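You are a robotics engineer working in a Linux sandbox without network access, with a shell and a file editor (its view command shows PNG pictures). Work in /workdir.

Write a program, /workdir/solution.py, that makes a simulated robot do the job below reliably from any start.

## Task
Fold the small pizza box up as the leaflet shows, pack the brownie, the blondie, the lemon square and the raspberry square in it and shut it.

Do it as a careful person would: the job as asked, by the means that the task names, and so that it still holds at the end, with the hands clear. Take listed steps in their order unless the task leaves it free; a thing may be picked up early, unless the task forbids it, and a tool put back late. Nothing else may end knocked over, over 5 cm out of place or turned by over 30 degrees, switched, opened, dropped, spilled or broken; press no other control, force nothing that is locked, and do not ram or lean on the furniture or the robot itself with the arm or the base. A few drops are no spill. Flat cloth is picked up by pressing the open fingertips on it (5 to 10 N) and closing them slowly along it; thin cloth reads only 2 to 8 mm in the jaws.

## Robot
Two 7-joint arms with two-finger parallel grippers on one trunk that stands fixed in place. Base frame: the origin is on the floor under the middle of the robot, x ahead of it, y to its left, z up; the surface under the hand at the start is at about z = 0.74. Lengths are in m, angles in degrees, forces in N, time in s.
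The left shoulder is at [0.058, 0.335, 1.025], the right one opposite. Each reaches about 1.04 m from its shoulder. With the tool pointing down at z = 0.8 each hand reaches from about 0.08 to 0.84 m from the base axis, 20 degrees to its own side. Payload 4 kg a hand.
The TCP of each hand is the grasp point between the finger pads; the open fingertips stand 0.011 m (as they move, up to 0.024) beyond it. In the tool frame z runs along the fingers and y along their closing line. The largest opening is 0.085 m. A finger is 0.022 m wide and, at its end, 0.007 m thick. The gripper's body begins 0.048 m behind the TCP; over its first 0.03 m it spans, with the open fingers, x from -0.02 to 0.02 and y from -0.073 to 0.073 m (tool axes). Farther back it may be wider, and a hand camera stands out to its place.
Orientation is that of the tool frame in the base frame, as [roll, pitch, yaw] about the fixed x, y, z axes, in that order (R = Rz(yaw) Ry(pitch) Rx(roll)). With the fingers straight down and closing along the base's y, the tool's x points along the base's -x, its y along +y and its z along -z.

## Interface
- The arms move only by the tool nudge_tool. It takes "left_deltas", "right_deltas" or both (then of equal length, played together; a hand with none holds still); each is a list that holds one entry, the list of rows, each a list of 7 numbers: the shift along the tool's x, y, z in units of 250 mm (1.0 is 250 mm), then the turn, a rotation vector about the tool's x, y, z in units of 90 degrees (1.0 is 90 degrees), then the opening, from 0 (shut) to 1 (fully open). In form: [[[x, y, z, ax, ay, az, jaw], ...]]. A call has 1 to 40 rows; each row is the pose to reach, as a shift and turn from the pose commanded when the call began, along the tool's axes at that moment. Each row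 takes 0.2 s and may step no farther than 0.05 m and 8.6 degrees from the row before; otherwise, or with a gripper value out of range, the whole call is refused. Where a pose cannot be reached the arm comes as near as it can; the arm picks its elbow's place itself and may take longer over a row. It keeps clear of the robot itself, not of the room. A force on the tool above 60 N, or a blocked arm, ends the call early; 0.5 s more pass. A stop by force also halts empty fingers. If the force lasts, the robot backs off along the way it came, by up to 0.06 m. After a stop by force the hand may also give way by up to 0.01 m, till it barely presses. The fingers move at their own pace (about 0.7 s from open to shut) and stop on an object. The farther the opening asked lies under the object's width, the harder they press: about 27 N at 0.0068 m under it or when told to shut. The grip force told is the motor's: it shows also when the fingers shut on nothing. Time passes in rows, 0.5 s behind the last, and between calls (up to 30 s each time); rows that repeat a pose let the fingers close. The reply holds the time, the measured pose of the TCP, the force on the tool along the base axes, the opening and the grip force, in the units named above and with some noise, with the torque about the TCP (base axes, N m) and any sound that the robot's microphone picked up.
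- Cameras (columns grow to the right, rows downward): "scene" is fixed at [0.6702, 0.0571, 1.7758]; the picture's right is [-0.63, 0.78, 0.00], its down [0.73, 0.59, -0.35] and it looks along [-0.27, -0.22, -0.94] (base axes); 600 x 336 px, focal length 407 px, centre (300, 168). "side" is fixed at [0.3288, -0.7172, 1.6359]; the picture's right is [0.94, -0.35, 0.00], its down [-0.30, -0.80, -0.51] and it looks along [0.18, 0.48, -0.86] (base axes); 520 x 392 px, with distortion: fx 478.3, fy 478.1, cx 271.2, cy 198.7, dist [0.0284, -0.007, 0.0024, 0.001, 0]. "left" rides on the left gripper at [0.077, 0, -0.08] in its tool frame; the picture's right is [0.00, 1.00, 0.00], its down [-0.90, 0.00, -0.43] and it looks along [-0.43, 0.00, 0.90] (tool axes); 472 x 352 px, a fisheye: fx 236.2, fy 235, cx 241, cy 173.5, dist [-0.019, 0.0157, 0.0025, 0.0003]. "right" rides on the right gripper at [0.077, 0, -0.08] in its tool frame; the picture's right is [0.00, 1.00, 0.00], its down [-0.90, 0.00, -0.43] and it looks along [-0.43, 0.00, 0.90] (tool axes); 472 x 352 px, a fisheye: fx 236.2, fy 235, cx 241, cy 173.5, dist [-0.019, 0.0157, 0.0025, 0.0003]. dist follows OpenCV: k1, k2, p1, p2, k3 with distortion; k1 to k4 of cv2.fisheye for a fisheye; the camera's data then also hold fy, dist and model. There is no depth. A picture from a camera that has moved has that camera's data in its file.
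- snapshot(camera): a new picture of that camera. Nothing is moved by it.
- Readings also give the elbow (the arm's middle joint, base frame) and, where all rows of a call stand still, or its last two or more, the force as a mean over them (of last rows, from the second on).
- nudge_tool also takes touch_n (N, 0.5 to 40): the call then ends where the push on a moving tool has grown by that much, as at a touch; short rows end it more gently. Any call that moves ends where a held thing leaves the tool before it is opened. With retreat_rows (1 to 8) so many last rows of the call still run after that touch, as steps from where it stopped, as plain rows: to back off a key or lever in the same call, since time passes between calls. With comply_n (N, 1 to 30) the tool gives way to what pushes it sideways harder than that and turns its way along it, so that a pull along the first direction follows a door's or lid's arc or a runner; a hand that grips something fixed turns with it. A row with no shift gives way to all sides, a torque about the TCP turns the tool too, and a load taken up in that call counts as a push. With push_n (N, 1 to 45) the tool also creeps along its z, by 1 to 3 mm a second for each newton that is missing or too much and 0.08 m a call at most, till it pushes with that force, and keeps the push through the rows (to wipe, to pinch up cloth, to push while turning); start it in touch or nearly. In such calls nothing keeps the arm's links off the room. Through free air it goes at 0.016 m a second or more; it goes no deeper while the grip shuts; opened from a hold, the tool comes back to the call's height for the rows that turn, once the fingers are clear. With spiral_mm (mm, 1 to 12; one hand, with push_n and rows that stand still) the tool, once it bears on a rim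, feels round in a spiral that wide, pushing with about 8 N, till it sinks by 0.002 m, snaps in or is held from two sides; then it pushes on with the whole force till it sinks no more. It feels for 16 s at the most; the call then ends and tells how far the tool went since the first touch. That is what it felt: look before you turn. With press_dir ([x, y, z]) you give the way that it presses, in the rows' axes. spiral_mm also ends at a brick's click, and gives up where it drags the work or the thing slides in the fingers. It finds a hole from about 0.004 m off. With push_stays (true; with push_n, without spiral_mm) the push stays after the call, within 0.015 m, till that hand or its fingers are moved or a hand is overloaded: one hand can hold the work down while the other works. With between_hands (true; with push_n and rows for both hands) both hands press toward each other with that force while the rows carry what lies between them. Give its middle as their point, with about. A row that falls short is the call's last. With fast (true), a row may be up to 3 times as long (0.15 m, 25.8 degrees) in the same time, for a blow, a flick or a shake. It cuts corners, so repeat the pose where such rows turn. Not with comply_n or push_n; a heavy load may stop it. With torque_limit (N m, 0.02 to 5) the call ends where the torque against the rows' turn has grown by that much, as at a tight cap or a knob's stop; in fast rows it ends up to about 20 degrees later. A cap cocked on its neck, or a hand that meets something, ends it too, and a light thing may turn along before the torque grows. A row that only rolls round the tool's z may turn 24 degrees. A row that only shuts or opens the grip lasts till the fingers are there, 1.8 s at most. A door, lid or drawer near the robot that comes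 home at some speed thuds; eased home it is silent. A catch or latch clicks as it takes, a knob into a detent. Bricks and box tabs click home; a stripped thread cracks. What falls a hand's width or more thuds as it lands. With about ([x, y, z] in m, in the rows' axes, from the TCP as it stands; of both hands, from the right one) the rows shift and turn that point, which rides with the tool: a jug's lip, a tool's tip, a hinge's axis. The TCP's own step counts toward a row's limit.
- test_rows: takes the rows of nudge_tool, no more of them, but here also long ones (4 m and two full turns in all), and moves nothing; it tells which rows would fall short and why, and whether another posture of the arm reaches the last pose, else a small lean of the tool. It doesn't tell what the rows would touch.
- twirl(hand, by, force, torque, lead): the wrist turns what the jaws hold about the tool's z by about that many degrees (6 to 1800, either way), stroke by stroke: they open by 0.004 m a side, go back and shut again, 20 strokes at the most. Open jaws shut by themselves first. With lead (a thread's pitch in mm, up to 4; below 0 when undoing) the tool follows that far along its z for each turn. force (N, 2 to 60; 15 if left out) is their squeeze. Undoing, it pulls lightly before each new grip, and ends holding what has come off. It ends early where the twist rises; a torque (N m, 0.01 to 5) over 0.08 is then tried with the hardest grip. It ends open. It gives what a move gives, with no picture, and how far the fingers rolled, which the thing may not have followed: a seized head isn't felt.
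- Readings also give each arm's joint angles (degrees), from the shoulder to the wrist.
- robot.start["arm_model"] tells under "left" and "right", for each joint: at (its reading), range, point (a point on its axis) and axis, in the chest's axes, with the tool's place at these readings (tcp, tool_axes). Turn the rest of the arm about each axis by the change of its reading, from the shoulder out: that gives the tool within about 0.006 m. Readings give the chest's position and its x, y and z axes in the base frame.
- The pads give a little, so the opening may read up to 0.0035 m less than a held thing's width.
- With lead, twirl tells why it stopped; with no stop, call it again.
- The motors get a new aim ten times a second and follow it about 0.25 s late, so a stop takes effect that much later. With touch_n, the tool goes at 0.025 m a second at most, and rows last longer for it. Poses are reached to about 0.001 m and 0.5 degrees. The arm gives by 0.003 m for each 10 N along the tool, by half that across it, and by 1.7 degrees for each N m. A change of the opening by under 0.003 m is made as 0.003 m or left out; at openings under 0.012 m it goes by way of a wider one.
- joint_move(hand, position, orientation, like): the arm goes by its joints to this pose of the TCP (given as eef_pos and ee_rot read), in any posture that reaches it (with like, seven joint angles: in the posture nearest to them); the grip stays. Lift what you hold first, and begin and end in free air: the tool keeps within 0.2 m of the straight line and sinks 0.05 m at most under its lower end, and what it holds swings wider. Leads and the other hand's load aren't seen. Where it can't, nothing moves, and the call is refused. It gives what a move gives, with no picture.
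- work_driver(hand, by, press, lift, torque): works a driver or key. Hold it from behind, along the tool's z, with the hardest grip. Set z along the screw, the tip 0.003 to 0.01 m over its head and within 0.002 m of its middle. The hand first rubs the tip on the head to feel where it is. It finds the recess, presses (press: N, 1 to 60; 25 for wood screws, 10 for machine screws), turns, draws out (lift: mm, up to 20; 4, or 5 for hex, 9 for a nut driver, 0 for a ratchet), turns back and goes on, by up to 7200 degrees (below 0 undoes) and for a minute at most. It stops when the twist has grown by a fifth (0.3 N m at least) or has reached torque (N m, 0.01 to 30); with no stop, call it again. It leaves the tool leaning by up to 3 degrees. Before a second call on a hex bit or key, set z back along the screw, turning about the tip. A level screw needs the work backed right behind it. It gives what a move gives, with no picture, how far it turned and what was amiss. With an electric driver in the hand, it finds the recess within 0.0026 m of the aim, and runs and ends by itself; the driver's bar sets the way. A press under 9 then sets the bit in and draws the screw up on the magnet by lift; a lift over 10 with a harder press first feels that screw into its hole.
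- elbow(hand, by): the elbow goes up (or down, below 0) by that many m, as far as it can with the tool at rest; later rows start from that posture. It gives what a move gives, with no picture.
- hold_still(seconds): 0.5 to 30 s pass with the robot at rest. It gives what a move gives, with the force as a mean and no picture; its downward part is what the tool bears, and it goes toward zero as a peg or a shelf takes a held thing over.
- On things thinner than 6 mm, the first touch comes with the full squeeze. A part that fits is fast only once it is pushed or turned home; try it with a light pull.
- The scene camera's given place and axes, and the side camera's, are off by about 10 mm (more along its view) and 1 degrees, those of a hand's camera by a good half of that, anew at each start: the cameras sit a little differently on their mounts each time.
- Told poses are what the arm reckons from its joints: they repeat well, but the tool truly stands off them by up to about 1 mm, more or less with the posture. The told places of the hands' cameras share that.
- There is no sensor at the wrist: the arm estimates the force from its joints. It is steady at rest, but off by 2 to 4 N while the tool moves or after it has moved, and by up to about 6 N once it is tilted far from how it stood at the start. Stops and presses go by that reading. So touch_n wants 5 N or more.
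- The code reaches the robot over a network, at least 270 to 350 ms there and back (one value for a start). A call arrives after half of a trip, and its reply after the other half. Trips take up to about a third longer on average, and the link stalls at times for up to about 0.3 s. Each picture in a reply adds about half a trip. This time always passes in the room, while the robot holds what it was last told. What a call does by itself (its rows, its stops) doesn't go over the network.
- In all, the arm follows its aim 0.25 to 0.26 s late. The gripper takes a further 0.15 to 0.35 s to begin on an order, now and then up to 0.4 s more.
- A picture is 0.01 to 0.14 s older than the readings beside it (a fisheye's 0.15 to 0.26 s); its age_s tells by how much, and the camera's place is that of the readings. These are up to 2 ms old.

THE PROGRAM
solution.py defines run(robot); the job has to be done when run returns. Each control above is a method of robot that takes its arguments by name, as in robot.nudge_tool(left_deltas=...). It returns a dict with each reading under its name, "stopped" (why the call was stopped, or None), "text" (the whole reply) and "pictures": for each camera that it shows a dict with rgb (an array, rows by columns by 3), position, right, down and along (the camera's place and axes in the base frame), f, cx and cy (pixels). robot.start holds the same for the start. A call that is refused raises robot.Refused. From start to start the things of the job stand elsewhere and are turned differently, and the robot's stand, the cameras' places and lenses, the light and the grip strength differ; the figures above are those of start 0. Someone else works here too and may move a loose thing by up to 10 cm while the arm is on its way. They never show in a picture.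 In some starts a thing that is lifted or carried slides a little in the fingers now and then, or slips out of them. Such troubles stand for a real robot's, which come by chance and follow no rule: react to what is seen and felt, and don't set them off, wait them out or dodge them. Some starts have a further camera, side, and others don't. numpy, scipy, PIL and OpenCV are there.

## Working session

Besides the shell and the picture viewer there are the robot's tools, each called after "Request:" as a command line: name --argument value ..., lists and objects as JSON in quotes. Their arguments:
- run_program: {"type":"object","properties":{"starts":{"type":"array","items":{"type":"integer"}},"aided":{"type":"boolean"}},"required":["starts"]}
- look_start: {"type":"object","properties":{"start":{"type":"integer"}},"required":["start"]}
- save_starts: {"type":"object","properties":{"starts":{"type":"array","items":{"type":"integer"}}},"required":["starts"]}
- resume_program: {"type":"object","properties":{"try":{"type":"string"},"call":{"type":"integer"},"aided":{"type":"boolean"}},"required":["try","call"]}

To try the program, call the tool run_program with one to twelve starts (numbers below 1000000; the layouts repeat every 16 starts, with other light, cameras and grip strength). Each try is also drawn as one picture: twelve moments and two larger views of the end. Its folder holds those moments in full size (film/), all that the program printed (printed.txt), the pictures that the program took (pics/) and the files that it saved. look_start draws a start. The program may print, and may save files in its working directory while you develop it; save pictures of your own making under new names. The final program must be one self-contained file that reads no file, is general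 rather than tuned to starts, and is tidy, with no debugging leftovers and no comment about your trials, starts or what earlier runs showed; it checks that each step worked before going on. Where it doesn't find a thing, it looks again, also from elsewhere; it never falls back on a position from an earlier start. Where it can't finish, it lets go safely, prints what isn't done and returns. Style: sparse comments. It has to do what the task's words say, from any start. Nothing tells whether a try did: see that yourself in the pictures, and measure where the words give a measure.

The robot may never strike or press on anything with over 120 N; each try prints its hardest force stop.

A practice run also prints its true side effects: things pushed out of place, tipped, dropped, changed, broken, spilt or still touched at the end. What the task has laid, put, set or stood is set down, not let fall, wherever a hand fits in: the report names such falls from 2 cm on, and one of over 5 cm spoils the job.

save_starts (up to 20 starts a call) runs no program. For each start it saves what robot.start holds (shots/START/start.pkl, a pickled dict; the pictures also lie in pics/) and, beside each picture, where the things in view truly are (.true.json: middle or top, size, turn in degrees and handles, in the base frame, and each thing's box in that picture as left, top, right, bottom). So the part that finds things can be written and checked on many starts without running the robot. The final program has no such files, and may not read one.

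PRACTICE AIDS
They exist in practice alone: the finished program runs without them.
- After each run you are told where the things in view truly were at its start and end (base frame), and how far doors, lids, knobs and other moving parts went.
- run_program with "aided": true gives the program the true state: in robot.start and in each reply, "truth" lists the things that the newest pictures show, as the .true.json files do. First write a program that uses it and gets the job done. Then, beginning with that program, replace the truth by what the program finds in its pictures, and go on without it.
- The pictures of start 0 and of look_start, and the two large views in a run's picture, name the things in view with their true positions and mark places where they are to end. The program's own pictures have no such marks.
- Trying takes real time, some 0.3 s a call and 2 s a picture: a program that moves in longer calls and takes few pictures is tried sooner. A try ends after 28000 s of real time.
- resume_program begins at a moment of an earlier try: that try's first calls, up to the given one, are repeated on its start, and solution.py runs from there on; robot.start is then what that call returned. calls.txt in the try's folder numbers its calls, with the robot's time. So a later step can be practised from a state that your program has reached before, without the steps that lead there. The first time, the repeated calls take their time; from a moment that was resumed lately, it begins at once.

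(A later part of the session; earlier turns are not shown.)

```bash
cd /workdir; cat src/e_job*
```

```text
# How the idle hand holds the card down: hand, spot, heading, lean away from the working hand.
HOLD_FOR_NEAR_SIDE = 'right', (0.04, 0), -30, (12, -24)
HOLD_FOR_FAR_SIDE = 'left', (-0.035, 0), -180, (-4, 24)
HOLD_FOR_FRONT = 'right', (0, -0.048), 0, (0, -25)
HOLD_FOR_LID = 'left', (0, -0.222), -90, (0, 38)
HOLD_FOR_BACK = 'right', (0, -0.168), -90, (0, -15)
FINGER = 0.007
GRIPS = 0.055, 0.0512, 0.0478  # openings; closing in small steps leaves no dent
GRIP_HEIGHT, CARRY = 0.006, 0.07  # of the fingertips, over a cake's foot and over the table
SPOTS = [(0.035, -0.035), (-0.035, -0.035), (0.035, 0.031), (-0.035, 0.031)]


def arc(angle):
    return np.array([cosd(angle), sind(angle)])


def inner_wall_point(wall, curl, distance):
    """(y, z) on the inner wall's outer face; `curl` is the angle of both upper creases together."""
    return ((WALL, CARD / 2) + RISE * arc(wall) + RIM * arc(wall + curl / 2) + distance * arc(wall + curl)
            + CARD / 2 * arc(wall + curl - 90))


class Job(Bench):
    def work(self, hand, path, pushes, **options):
        """Moves the working hand while the holding hand braces against its pushes."""
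        self.hands.move(**{hand: path, self.holder: [self.bracing(push) for push in pushes]}, **options)

    def press_edge(self, hand, edge, push):
        """Slides the finger along the table against an edge, and corrects the box's place by where it stops."""
        out = rot(Z, self.state['yaw']) @ push / np.linalg.norm(push)
        clear = shifted(edge, out * 0.006)
        self.hands.go(hand, shifted(clear, Z * 0.005))
        self.work(hand, [self.pressed(hand, clear, Z * 7), self.pressed(hand, edge, push + Z * 7)], [0 * Z, -push],
                  step=0.004)
        error = (self.hands.measured(hand)[0] - edge.position) @ out
        if abs(error) > 0.007:
            raise Setback('the finger missed the edge')
        self.state.update(x=self.state['x'] + error * out[0], y=self.state['y'] + error * out[1])
        self.work(hand, [self.pressed(hand, shifted(edge, out * error), push + Z * 4)], [-push], step=0.004)

    def fold(self, name, hand, crease, out, length, heading, lean, over, grip):
        """Raises a panel by friction on its edge, then bends it on to `over` and waits for the crease to set."""
        hands, out = self.hands, np.r_[out, 0.0]

        def at(r, z):
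            return self.resting(np.r_[crease, z] + out * (r + FINGER), heading, lean)

        def rising(angle):
            share = np.interp(angle, (32, 80), (1, 0))
            force = grip * share * (out * cosd(angle) + Z * sind(angle)) if flat else 0 * Z
            r, z = arc(angle) * (length - 0.009 * (1 - share * flat))
            ramp = np.interp(angle, (0, 12, 50, 90), (0, 13, 13, 0))
            pose = self.tilted(at(r, z), np.r_[crease, z] + out * r, np.cross(Z, out), ramp)
            return self.pressed(hand, pose, force), -force

        def bending(angle):
            radius = length - 0.012 + 0.014 * (name in WINGS.values()) * np.interp(angle, (125, 165), (0, 1))
            r, z = arc(angle) * (radius, min(radius, length)) + CARD / 2 * (arc(angle - 90) + (0, 1))
            return self.pose(np.r_[crease, z] + out * (r + FINGER), heading, lean)

        start = self.state.get(name, 0)
        flat = start < 30
        r, z = arc(0 if flat else start) * length + (0.006, 0 if flat else -0.012)
        hands.travel(**{hand: at(r, max(z, 0) + 0.025)})
        self.look()
        if flat:
            self.press_edge(hand, at(length, 0), out * grip)
            self.work(hand, *zip(*map(rising, range(4, 33, 4))), step=0.004)
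            if hands.load(hand) @ rot(Z, self.state['yaw']) @ out < 4:
                raise Setback(f'the finger slipped off the {name}')
        else:
            hands.go(hand, at(r, z), step=0.01)
        self.work(hand, *zip(*map(rising, np.linspace(min(max(start, 40), 90), 90, 6))), step=0.006)
        self.state[name] = 85
        if self.measure(name, [self.view(hand) for hand in HANDS], range(0, 106, 5)) < 55:
            raise Setback(f'the {name} fell back')
        hands.go(hand, [bending(angle) for angle in np.linspace(95, over, 10)], step=0.008)
        hands.wait(9)
        hands.go(hand, [bending(angle) for angle in np.linspace(over, 70, 7)] + [at(length * 0.45, 0.07)], step=0.015)

    def side(self, s, attempt):
        hand, heading = ('left', 90) if s < 0 else ('right', -90)
        self.hold(*(HOLD_FOR_NEAR_SIDE if s < 0 else HOLD_FOR_FAR_SIDE))
        self.fold(SIDES[s], hand, (s * SIDE, 0), (s, 0), SIDE_LENGTH, heading, (0, 0), 174, 20 + 3 * attempt)
        self.state.update({SIDES[s]: 90, EARS[s, 1]: -45, EARS[s, -1]: -45})
        self.hands.travel(**{hand: self.pose((s * 0.02, -s * 0.05, 0.1), heading)}, height=0.07)
        if self.measure(SIDES[s], [self.view(hand)], range(0, 116, 3)) < 80:
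            raise Setback(f'the {SIDES[s]} is not up')

    def ear(self, s, t, attempt):
        """An ear digs into the flat wall under it if its side leans in, so the side is eased out and the push kept low."""
        hands = self.hands
        hand, heading = ('left', 90) if t > 0 else ('right', -90)
        self.hold(*(HOLD_FOR_FRONT if t > 0 else HOLD_FOR_FAR_SIDE))

        def finger(point):
            cramped = max(0, 0.32 - self.point(point)[0]) if hand == 'right' else 0
            return self.pose(point, heading, (185 * cramped, 0))

        def at(angle, z=0.015):
            along, behind = np.array([[-sind(angle), cosd(angle), 0], [cosd(angle), sind(angle), 0]]) * (s, t, 0)
            return finger((s * SIDE, t * EAR, z) + along * np.interp(angle, (45, 120), (0.049, 0.036))
                          + behind * (CARD / 2 + np.abs(behind) @ (0.01, 0.011, 0)))

        if self.state[SIDES[s]] > 85:
            inside = [finger((s * (SIDE - gap), t * 0.064, z)) for gap, z in [(0.032, 0.07), (0.032, 0.036), (0, 0.036)]]
            hands.travel(**{hand: inside[0]}, height=0.07)
            hands.go(hand, inside[1:] + inside[1::-1], step=0.012)
            self.state[SIDES[s]] = 83
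        hands.travel(**{hand: at(-70, 0.07)}, height=0.07)
        self.look()
        hands.go(hand, [at(-70), at(-45)], step=0.012)
        if not hands.go(hand, [at(angle) for angle in range(-30, 61, 15)], step=0.012, touch_n=12):
            raise Setback(f'the {EARS[s, t]} jammed')
        hands.go(hand, [at(angle, 0.015 + (angle - 60) / 13000) for angle in np.linspace(75, 152, 7)], step=0.012)
        hands.wait(9)
        hands.go(hand, [at(angle, 0.022) for angle in np.linspace(152, 70, 6)] + [at(70, 0.08)], step=0.015, rest=1)
        self.state[EARS[s, t]] = 90
        if self.measure(EARS[s, t], [self.view(hand)], [*range(-60, 11, 5), 90]) < 45:
            raise Setback(f'the {EARS[s, t]} is not in')

    def square_sides(self):
        """Nudges the sides upright, which lowers the ears so that the wall's top can come down on them."""
        for s in SIDES:
            def at(gap, z=0.036):
                return self.pose((s * (SIDE + CARD / 2 + FINGER + gap), 0.05, z), 90)

            self.hands.travel(left=at(0.018, 0.07), height=0.1)
            self.hands.move(left=[at(0.018), at(-0.006), at(0.01)], step=0.005)
            self.state[SIDES[s]] = 91

    def curl_front(self, attempt):
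        """Lifts the front's edge, stands the front wall up and curls the inner wall over the ears."""
        hands, edge = self.hands, WALL + RISE + RIM + INNER_LENGTH

        def at(y, z):
            return self.pose((0, y + FINGER, z), -180)

        hands.travel(left=at(edge + 0.006, 0.025))
        self.look()
        push = Y * (19 + 3 * attempt)
        self.press_edge('left', at(edge, 0), push)
        path = [self.pressed('left', at(*(0.146, 0) + arc(angle) * (edge - 0.146)), push @ Y * np.r_[0, arc(min(angle, 40))])
                for angle in range(8, 57, 8)]
        self.work('left', path, [-push], step=0.003, rest=15)
        if hands.load('left')[1] < 3:
            raise Setback('the finger slipped off the front edge')
        self.work('left', [at(edge - 0.005, 0.03), at(edge + 0.006, 0.015), at(edge + 0.005, 0.002)], [0 * Y], step=0.012)
        stages = [(0, 16, 1), (6, 28, 4), (15, 42, 4), (35, 52, 4), (60, 55, 3), (90, 55, 2), (93, 80, 0), (93, 100, 0),
                  (93, 115, 0), (93, 130, 0)]
        self.work('left', [at(*inner_wall_point(wall, curl, 0.036) - (deeper / 1000, 0)) for wall, curl, deeper in stages],
                  [-push, -push / 2, 0 * Y], step=0.005)
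        hands.wait(8)
        back = [at(*inner_wall_point(wall, curl, 0.036)) for wall, curl in [(90, 100), (80, 75), (55, 60)]]
        hands.move(left=back + [at(0.15, 0.1)], step=0.012)
        self.state.update({'front wall': 47, 'wall top': 17, 'inner wall': 61})

    def lock_front(self):
        """Pinches the inner wall against the front wall and presses on their top till the tabs click home."""
        hands = self.hands

        def jaws(outer, inner):
            gap = np.subtract(inner, outer)
            turn = pointing(-180, (0, np.degrees(np.arctan2(gap[1], -gap[0])))) @ rot(Y, -24)
            return tip_at(self.point((-0.015, *np.add(outer, inner) / 2)), rot(Z, self.state['yaw']) @ turn, np.hypot(*gap))

        def wide(wall):
            outer = (WALL, CARD / 2) + 0.04 * arc(wall) + CARD / 2 * arc(wall - 90)
            return outer, outer + 0.084 * arc(130)

        def pinch(opening):
            return jaws((EAR + 0.005, 0.014), (EAR - 0.005, 0.014))._replace(opening=opening)

        def back_out(reason):
            hands.move(left=(approach + raising + closing)[::-1], step=0.008, turn=5)
            self.state.update({'front wall': 52, 'wall top': 25, 'inner wall': 75})
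            raise Setback(reason)

        raising = [jaws(*wide(wall)) for wall in (35, 45, 60, 75, 90)]
        approach = [shifted(raising[0], (0, 0.03, 0.06)), shifted(raising[0], (0, 0.025, 0.015))]
        stages = [((WALL - 0.0005, z), inner_wall_point(92, curl, distance)) for curl, z, distance in
                  [(60, 0.04, 0.033), (100, 0.037, 0.033), (120, 0.03, 0.034), (130, 0.026, 0.035), (140, 0.022, 0.036),
                   (155, 0.017, 0.037), (168, 0.015, 0.037), (180, 0.014, 0.037)]]
        closing = [jaws(*points) for points in
                   [*np.linspace(wide(90), stages[0], 7)[1:], np.mean(stages[:2], axis=0), *stages[1:]]]
        hands.travel(left=approach[0])
        self.look()
        hands.move(left=[approach[1], raising[0]])
        hands.move(left=raising, step=0.008)
        clicks = hands.clicks
        for pose in closing:  # the jaws go first: if they lag, the inner finger slides off the wall's end
            hands.move(left=[hands.aim['left']._replace(opening=pose.opening), pose], step=0.004, turn=3)
            if hands.reply['left_grip_width'] > pose.opening + 0.014:
                back_out('the inner wall jammed between the jaws')
        for _ in range(5):
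            hands.move(left=pinch(0), rest=12)
            gap = hands.reply['left_grip_width']
            hands.move(left=pinch(gap + 0.002), rest=4)
            if gap < 0.0135:
                break
        self.holder = None
        top = self.pose((0.06, 0.087, 0.056), -90)
        hands.travel(right=shifted(top, Z * 0.02), height=0.08)
        hands.move(right=top, step=0.004)
        for force in (38, 42, 46, 50, 52, 52, 52, 52):
            hands.move(right=self.pressed('right', top, Z * force), step=0.004)
            hands.move(left=pinch(0), rest=4)
            hands.move(left=pinch(0.0075), rest=4)
            hands.move(left=self.pressed('left', shifted(pinch(0.0075), -Z * 0.004), Z * 28), step=0.003, rest=2)
            hands.move(left=[pinch(0.0075), pinch(0.0105)], rest=4)
            if hands.clicks > clicks:
                break
        hands.move(right=[top, shifted(top, Z * 0.04)], step=0.012)
        self.park('right')
        if hands.clicks == clicks:
            back_out('the tabs did not click')
        hands.move(left=pinch(0.04), rest=3)
        hands.travel(left=self.pose((0, 0.08, 0.14), -90, opening=0.04))

    def front(self, attempt):
        self.hold(*HOLD_FOR_FRONT)
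        if self.state.get('front wall', 0) < 30:
            self.curl_front(attempt)
        self.square_sides()
        self.lock_front()
        locked = ['front wall', 'wall top', 'inner wall', EARS[1, 1], EARS[-1, 1], *SIDES.values()]
        self.state.update(dict.fromkeys(locked, 90))
        if self.measure('front wall', [self.view('left')], range(30, 91, 3)) < 78:
            raise Setback('the front wall is not locked')
        self.state.update(dict.fromkeys(locked, 90))
        self.fixed.update(locked)

    def around_holder(self):
        self.hands.travel(right=self.pose((0, -0.37, 0.12), -90, (0, -18)))

    def wing(self, s, attempt):
        self.hold(*HOLD_FOR_LID)
        self.fold(WINGS[s], 'right', (s * WING, -0.226), (s, 0), WING_LENGTH, -90, (0, -21), 168, 24 + 2 * attempt)
        self.around_holder()
        self.state[WINGS[s]] = 101
        if self.measure(WINGS[s], [self.view(hand) for hand in HANDS], range(0, 131, 3)) < 94:
            raise Setback(f'the {WINGS[s]} is not up')

    def flap(self, attempt):
        """The flap is left springy, so that it catches behind the front wall."""
        self.hold(*HOLD_FOR_LID)
        self.fold('flap', 'right', (0, -FLAP), (0, -1), FLAP_LENGTH, 0, (0, 0), 112, 20 + 3 * attempt)
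        self.hands.travel(right=self.pose((0, -0.37, 0.12), -90))
        self.state['flap'] = 65
        if self.measure('flap', [self.view(hand) for hand in HANDS], range(0, 121, 3)) < 50:
            raise Setback('the flap is not up')

    def back_wall(self, attempt):
        """Bends the back wall's crease by tipping the tray up while the lid is held, and lays the tray down again."""
        hands, lean = self.hands, 35
        self.hold(*HOLD_FOR_BACK)

        def at(angle, preload):
            normal, tangent, width = arc(angle), arc(angle + 90), arc(180 - lean)
            along = 0.031 - 0.011 * (width @ tangent) if width @ normal < 0 else 0.009 + 0.011 * (width @ tangent)
            y, z = (-WALL, CARD / 2) + normal * (0.1845 - preload + 0.011 * abs(width @ normal)) + tangent * along
            return self.pose((0, y, z), -90, (0, lean))

        preload = 0.008 + 0.003 * attempt
        hands.travel(left=at(0, -0.015), height=0.09)
        self.look()
        self.work('left', [at(0, preload)], [-12 * Y], step=0.005)
        self.work('left', [at(angle, preload - angle / 30000) for angle in range(5, 91, 5)],
                  [-12 * Y * cosd(angle) for angle in range(5, 91, 5)], step=0.02)
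        hands.wait(9)
        lowering = [at(angle, 0.005) for angle in range(80, -1, -10)] + [at(0, 0), at(0, -0.01)]
        rising = [self.pose((0, *(-WALL, 0.005) + 0.0765 * arc(180 - angle)), -90, (0, 0.4 * angle - 15))
                  for angle in range(0, 71, 14)]
        hands.move(left=lowering, right=[hands.aim['right']] * 6 + rising, step=0.048)
        self.holder = None
        hands.travel(left=self.pose((0, 0.05, 0.14), -90), right=self.pose((0, -0.3, 0.22), -90), height=0.2)
        self.state.update({'back wall': 20, 'lid': -3})
        if self.measure('back wall', [self.view(hand) for hand in HANDS], range(0, 61, 2)) < 6:
            raise Setback('the back wall was not bent')

    def cakes_near(self, middle, reach):
        """Cakes in the left hand's view, each at the height of what it lies on: box, bare table or board."""
        view, cakes = self.view('left'), []
        ring = np.c_[0.042 * arc(np.arange(0, 360, 15)).T, np.full(24, -CAKE_HEIGHT)]

        def ground(place):
            x, y, _ = self.inside(place)
            if abs(x) < SIDE and abs(y) < WALL:
                return CARD
            return 0 if view.sample(view.table, view.project(place + ring), 0).mean() > 0.55 else BOARD

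        for cake in find_cakes(view, middle, reach, TABLE + BOARD + CAKE_HEIGHT):
            height = ground(cake.place)
            if height == BOARD:
                cakes.append(cake)
            else:
                cakes += find_cakes(view, cake.place[:2], 0.055, TABLE + height + CAKE_HEIGHT)[:1]
        return [cake for cake in cakes if self.table[tuple(np.round(cells(cake.place)[::-1]).astype(int))]]

    def spot_of(self, cake, slack=0.013):
        return next((spot for spot in SPOTS if np.abs(self.inside(cake.place)[:2] - spot).max() < slack), None)

    def look_in_box(self):
        """The spots that are still free, and the cakes that lie in the box beside their spots."""
        self.hands.travel(left=self.pose((0, 0.05, 0.14), -90, opening=0.06))
        view = self.view('left')
        self.refit([view])
        cakes = find_cakes(view, self.point((0, 0, 0))[:2], 0.115, TABLE + CARD + CAKE_HEIGHT)
        cakes = [cake for cake in cakes if np.abs(self.inside(cake.place)[:2]).max() < 0.07]
        taken = [self.spot_of(cake) for cake in cakes]
        return [spot for spot in SPOTS if spot not in taken], [cake for cake in cakes if not self.spot_of(cake)]

    def loose_cakes(self):
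        """Looks over the table, from further places if need be, for cakes that are not yet packed."""
        for x, y in ((0.48, 0.24), (0.48, 0.05), (0.4, 0.4), (0.45, -0.15), (0.35, 0.1), (0.56, 0.3)):
            self.hands.travel(left=above(x, y, 0.28, -90), height=0.2)
            cakes = [cake for cake in self.cakes_near((x + 0.03, y), 0.27) if not self.spot_of(cake)]
            if cakes:
                return cakes
        raise Setback('no cake was found')

    def room(self, cake, heading, cakes):
        """How free the places of both fingers beside a cake are of other cakes and of the box's walls."""
        gaps = [0.02]
        for side in (-0.04, 0.04):
            finger = cake.place + rot(Z, heading) @ Y * side
            gaps.append(abs((np.abs(self.inside(finger)[:2]) - (SIDE, EAR)).max()) - 0.008)
            gaps += [np.abs((finger - other.place) @ rot(Z, other.yaw))[:2].max() - CAKE / 2 - 0.008
                     for other in cakes if other is not cake]
        return min(gaps)

    def pick(self, cakes):
        """Takes the cake with the most room around it, looking again from close by till it lies still."""
        hands, choices = self.hands, cakes
        for _ in range(5):
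            cake, heading = max(((cake, cake.yaw + quarter) for cake in choices for quarter in (-90, 0)),
                                key=lambda choice: self.room(*choice, cakes) - abs(choice[1] + 90) * 2e-5)
            if np.linalg.norm((hands.aim['left'].position - cake.place)[:2]) < 0.008 and choices is not cakes:
                break
            hands.travel(left=tip_at(np.r_[cake.place[:2], TABLE + CARRY], pointing(heading), 0.066), height=CARRY)
            cakes = self.cakes_near(cake.place[:2], 0.15)
            choices = sorted((other for other in cakes if not self.spot_of(other, 0.007)),
                             key=lambda other: np.linalg.norm(other.place - cake.place))[:1]
            if not choices:
                raise Setback('the cake is gone')
        grip = tip_at(cake.place + Z * (GRIP_HEIGHT - CAKE_HEIGHT), pointing(heading), 0.066)
        hands.move(left=tip_at(np.r_[cake.place[:2], TABLE + CARRY], pointing(heading), 0.066))
        if not hands.move(left=[shifted(grip, Z * 0.025), grip], step=0.01, touch_n=6):
            raise Setback('a finger met something beside the cake')
        for opening in GRIPS:
            hands.move(left=grip._replace(opening=opening), rest=4)
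        if not self.holds_cake():
            raise Setback('the cake was not gripped')
        return hands.aim['left']

    def holds_cake(self):
        for _ in range(4):
            if self.hands.reply['left_gripper_force'] > 0.45:
                return True
            self.hands.wait(0.5)
        return False

    def carry(self, goal):
        """Takes the cake to above `goal`, low over the table and higher only near the box."""
        start, path = self.hands.aim['left'], []
        spin = Rotation.from_matrix(start.turn.T @ goal.turn).as_rotvec(degrees=True)
        for share in np.linspace(0, 1, 2 + int(np.linalg.norm(goal.position - start.position) / 0.025)):
            place = start.position + (goal.position - start.position) * share
            x, y, _ = self.inside(place)
            height = CARRY if abs(x) < 0.15 and y < 0.15 else CARRY - 0.022
            path.append(tip_at(np.r_[place[:2], TABLE + height], start.turn @ rot(spin, share), start.opening))
        self.hands.move(left=path, step=0.03, rest=1)

    def set_down(self, pose):
        self.hands.move(left=shifted(pose, Z * 0.012), step=0.02)
        self.hands.move(left=pose, step=0.004)
        self.hands.move(left=pose._replace(opening=0.058), rest=3)

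    def pack(self, count, attempt):
        self.park('right')
        free, astray = self.look_in_box()
        if len(SPOTS) - len(free) >= count:
            return
        grip = self.pick(astray or self.loose_cakes())
        goal = self.pose((*free[0], CARD + GRIP_HEIGHT), -90, opening=grip.opening)
        self.carry(goal)
        if not self.holds_cake():
            raise Setback('the cake slipped out of the fingers')
        view = self.view('left')
        view.hide(self.hands.aim['left'].position + list(product((-0.04, 0.04), (-0.034, 0.034), (-0.034, 0.01))))
        if fit([view], self.state, {'x': 0.002, 'y': 0.002}, (6, 6))[1] < 0.6:
            self.carry(grip)
            self.set_down(grip)
            raise Setback('the box is not where it was')
        self.set_down(goal)
        if len(SPOTS) - len(self.look_in_box()[0]) < count:
            raise Setback('the cake is not in its place')

    def shut(self, attempt):
        """The right hand swings back wall and lid over, then spans them while the left tucks the flap in."""
        hands = self.hands

        def on_lid(wall, slope, distance):
            return (-WALL, CARD / 2) + RISE * arc(180 - wall) + distance * arc(180 - slope) + CARD / 2 * arc(270 - slope)

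        def at(y, z, lean=-30, opening=0.0):
            return self.pose((0, y, z), 0, (0, lean), opening, (0, -opening / 2 - FINGER))

        def span(gape, slack=-0.001):
            y, z = on_lid(90, 180 - gape, 0.072)
            return at(y, z, -gape - 10, (y + WALL + CARD / 2 + slack) / cosd(gape + 10) - FINGER)

        def tuck(y, z, lean=20):
            return self.pose((0, y, z), -90, (0, lean), offset=(0.011, 0))

        hands.travel(left=tuck(0.11, 0.07, 35), right=at(-0.36, 0.05), height=0.15)
        self.look()
        hands.move(left=tuck(0.096, 0.03, 35), right=at(-0.36, 0.025), step=0.02)
        hands.move(right=[at(-0.295, 0.025)] + [at(*on_lid(angle, angle, 0.16)) for angle in range(15, 91, 15)]
                   + [at(*on_lid(90, 110, 0.155))], step=0.025)
        hands.move(left=[tuck(0.11, 0.05, 30), tuck(0.14, 0.09)])
        stages = [(120, 0.13, 0.02), (130, 0.11, 0.05), (140, 0.09, 0.082), (150, 0.075, 0.082), (160, 0.072, 0.082)]
        hands.move(right=[at(*on_lid(90, slope, distance), -30, opening) for slope, distance, opening in stages], step=0.015)
        hands.move(right=span(17), step=0.005, rest=3)
        hands.move(left=[tuck(0.112, 0.088), tuck(0.097, 0.082), tuck(0.085, 0.074), tuck(0.066, 0.07)], step=0.005)
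        for gape, y, z in [(14, 0.067, 0.064), (11, 0.07, 0.062), (8, 0.074, 0.062)]:
            hands.move(left=tuck(y, z), right=span(gape), step=0.004)
        hands.move(left=[tuck(0.11, 0.07), tuck(0.12, 0.1)], step=0.01)
        hands.move(right=[span(gape) for gape in (4, 0, -4)], step=0.004)
        top = self.resting((0, 0.065, RISE + CARD), -90, (0, 20))
        hands.move(left=[shifted(top, Z * 0.04), top, self.pressed('left', top, Z * 10)], step=0.008)
        hands.wait(10)
        hands.move(right=[span(0, 0.008), span(12, 0.008)], step=0.004, rest=2)
        hands.move(left=[top, shifted(top, Z * 0.03)], step=0.004)
        self.state.update({'back wall': 90, 'lid': 90, 'flap': 90})
        hands.travel(left=self.pose((0, 0.2, 0.1), 90), right=self.pose((0, -0.15, 0.1), -90))
        hands.wait(10)
        if self.measure('lid', [self.view(hand) for hand in HANDS], range(0, 95, 2)) < 84:
            raise Setback('the lid is not shut')

    def steps(self):
        return ([('find the box', lambda attempt: self.survey()), ('slide it into place', lambda attempt: self.slide())]
                + [(SIDES[s], partial(self.side, s)) for s in (-1, 1)]
                + [(EARS[s, t], partial(self.ear, s, t)) for s, t in ((1, -1), (-1, -1), (-1, 1), (1, 1))]
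                + [('front wall', self.front)]
                + [(WINGS[s], partial(self.wing, s)) for s in (1, -1)]
                + [('flap', self.flap), ('back wall', self.back_wall)]
                + [(f'cake {count}', partial(self.pack, count)) for count in (1, 2, 3, 4)]
                + [('shut the lid', self.shut)])


def succeeds(job, name, step):
    for attempt in range(4):
        try:
            if attempt and job.goal is not None:
                job.regroup(name)
            step(attempt)
            return True
        except Setback as reason:
            print(f'{name}: {reason}')
    return False


def run(robot):
    job = Job(robot)
    steps = job.steps()
    while steps and succeeds(job, *steps[0]):
        steps.pop(0)
    with suppress(Setback):
        job.withdraw()
    print('Not done: ' + ', '.join(name for name, _ in steps) if steps else 'The box is folded, packed and shut.')
```

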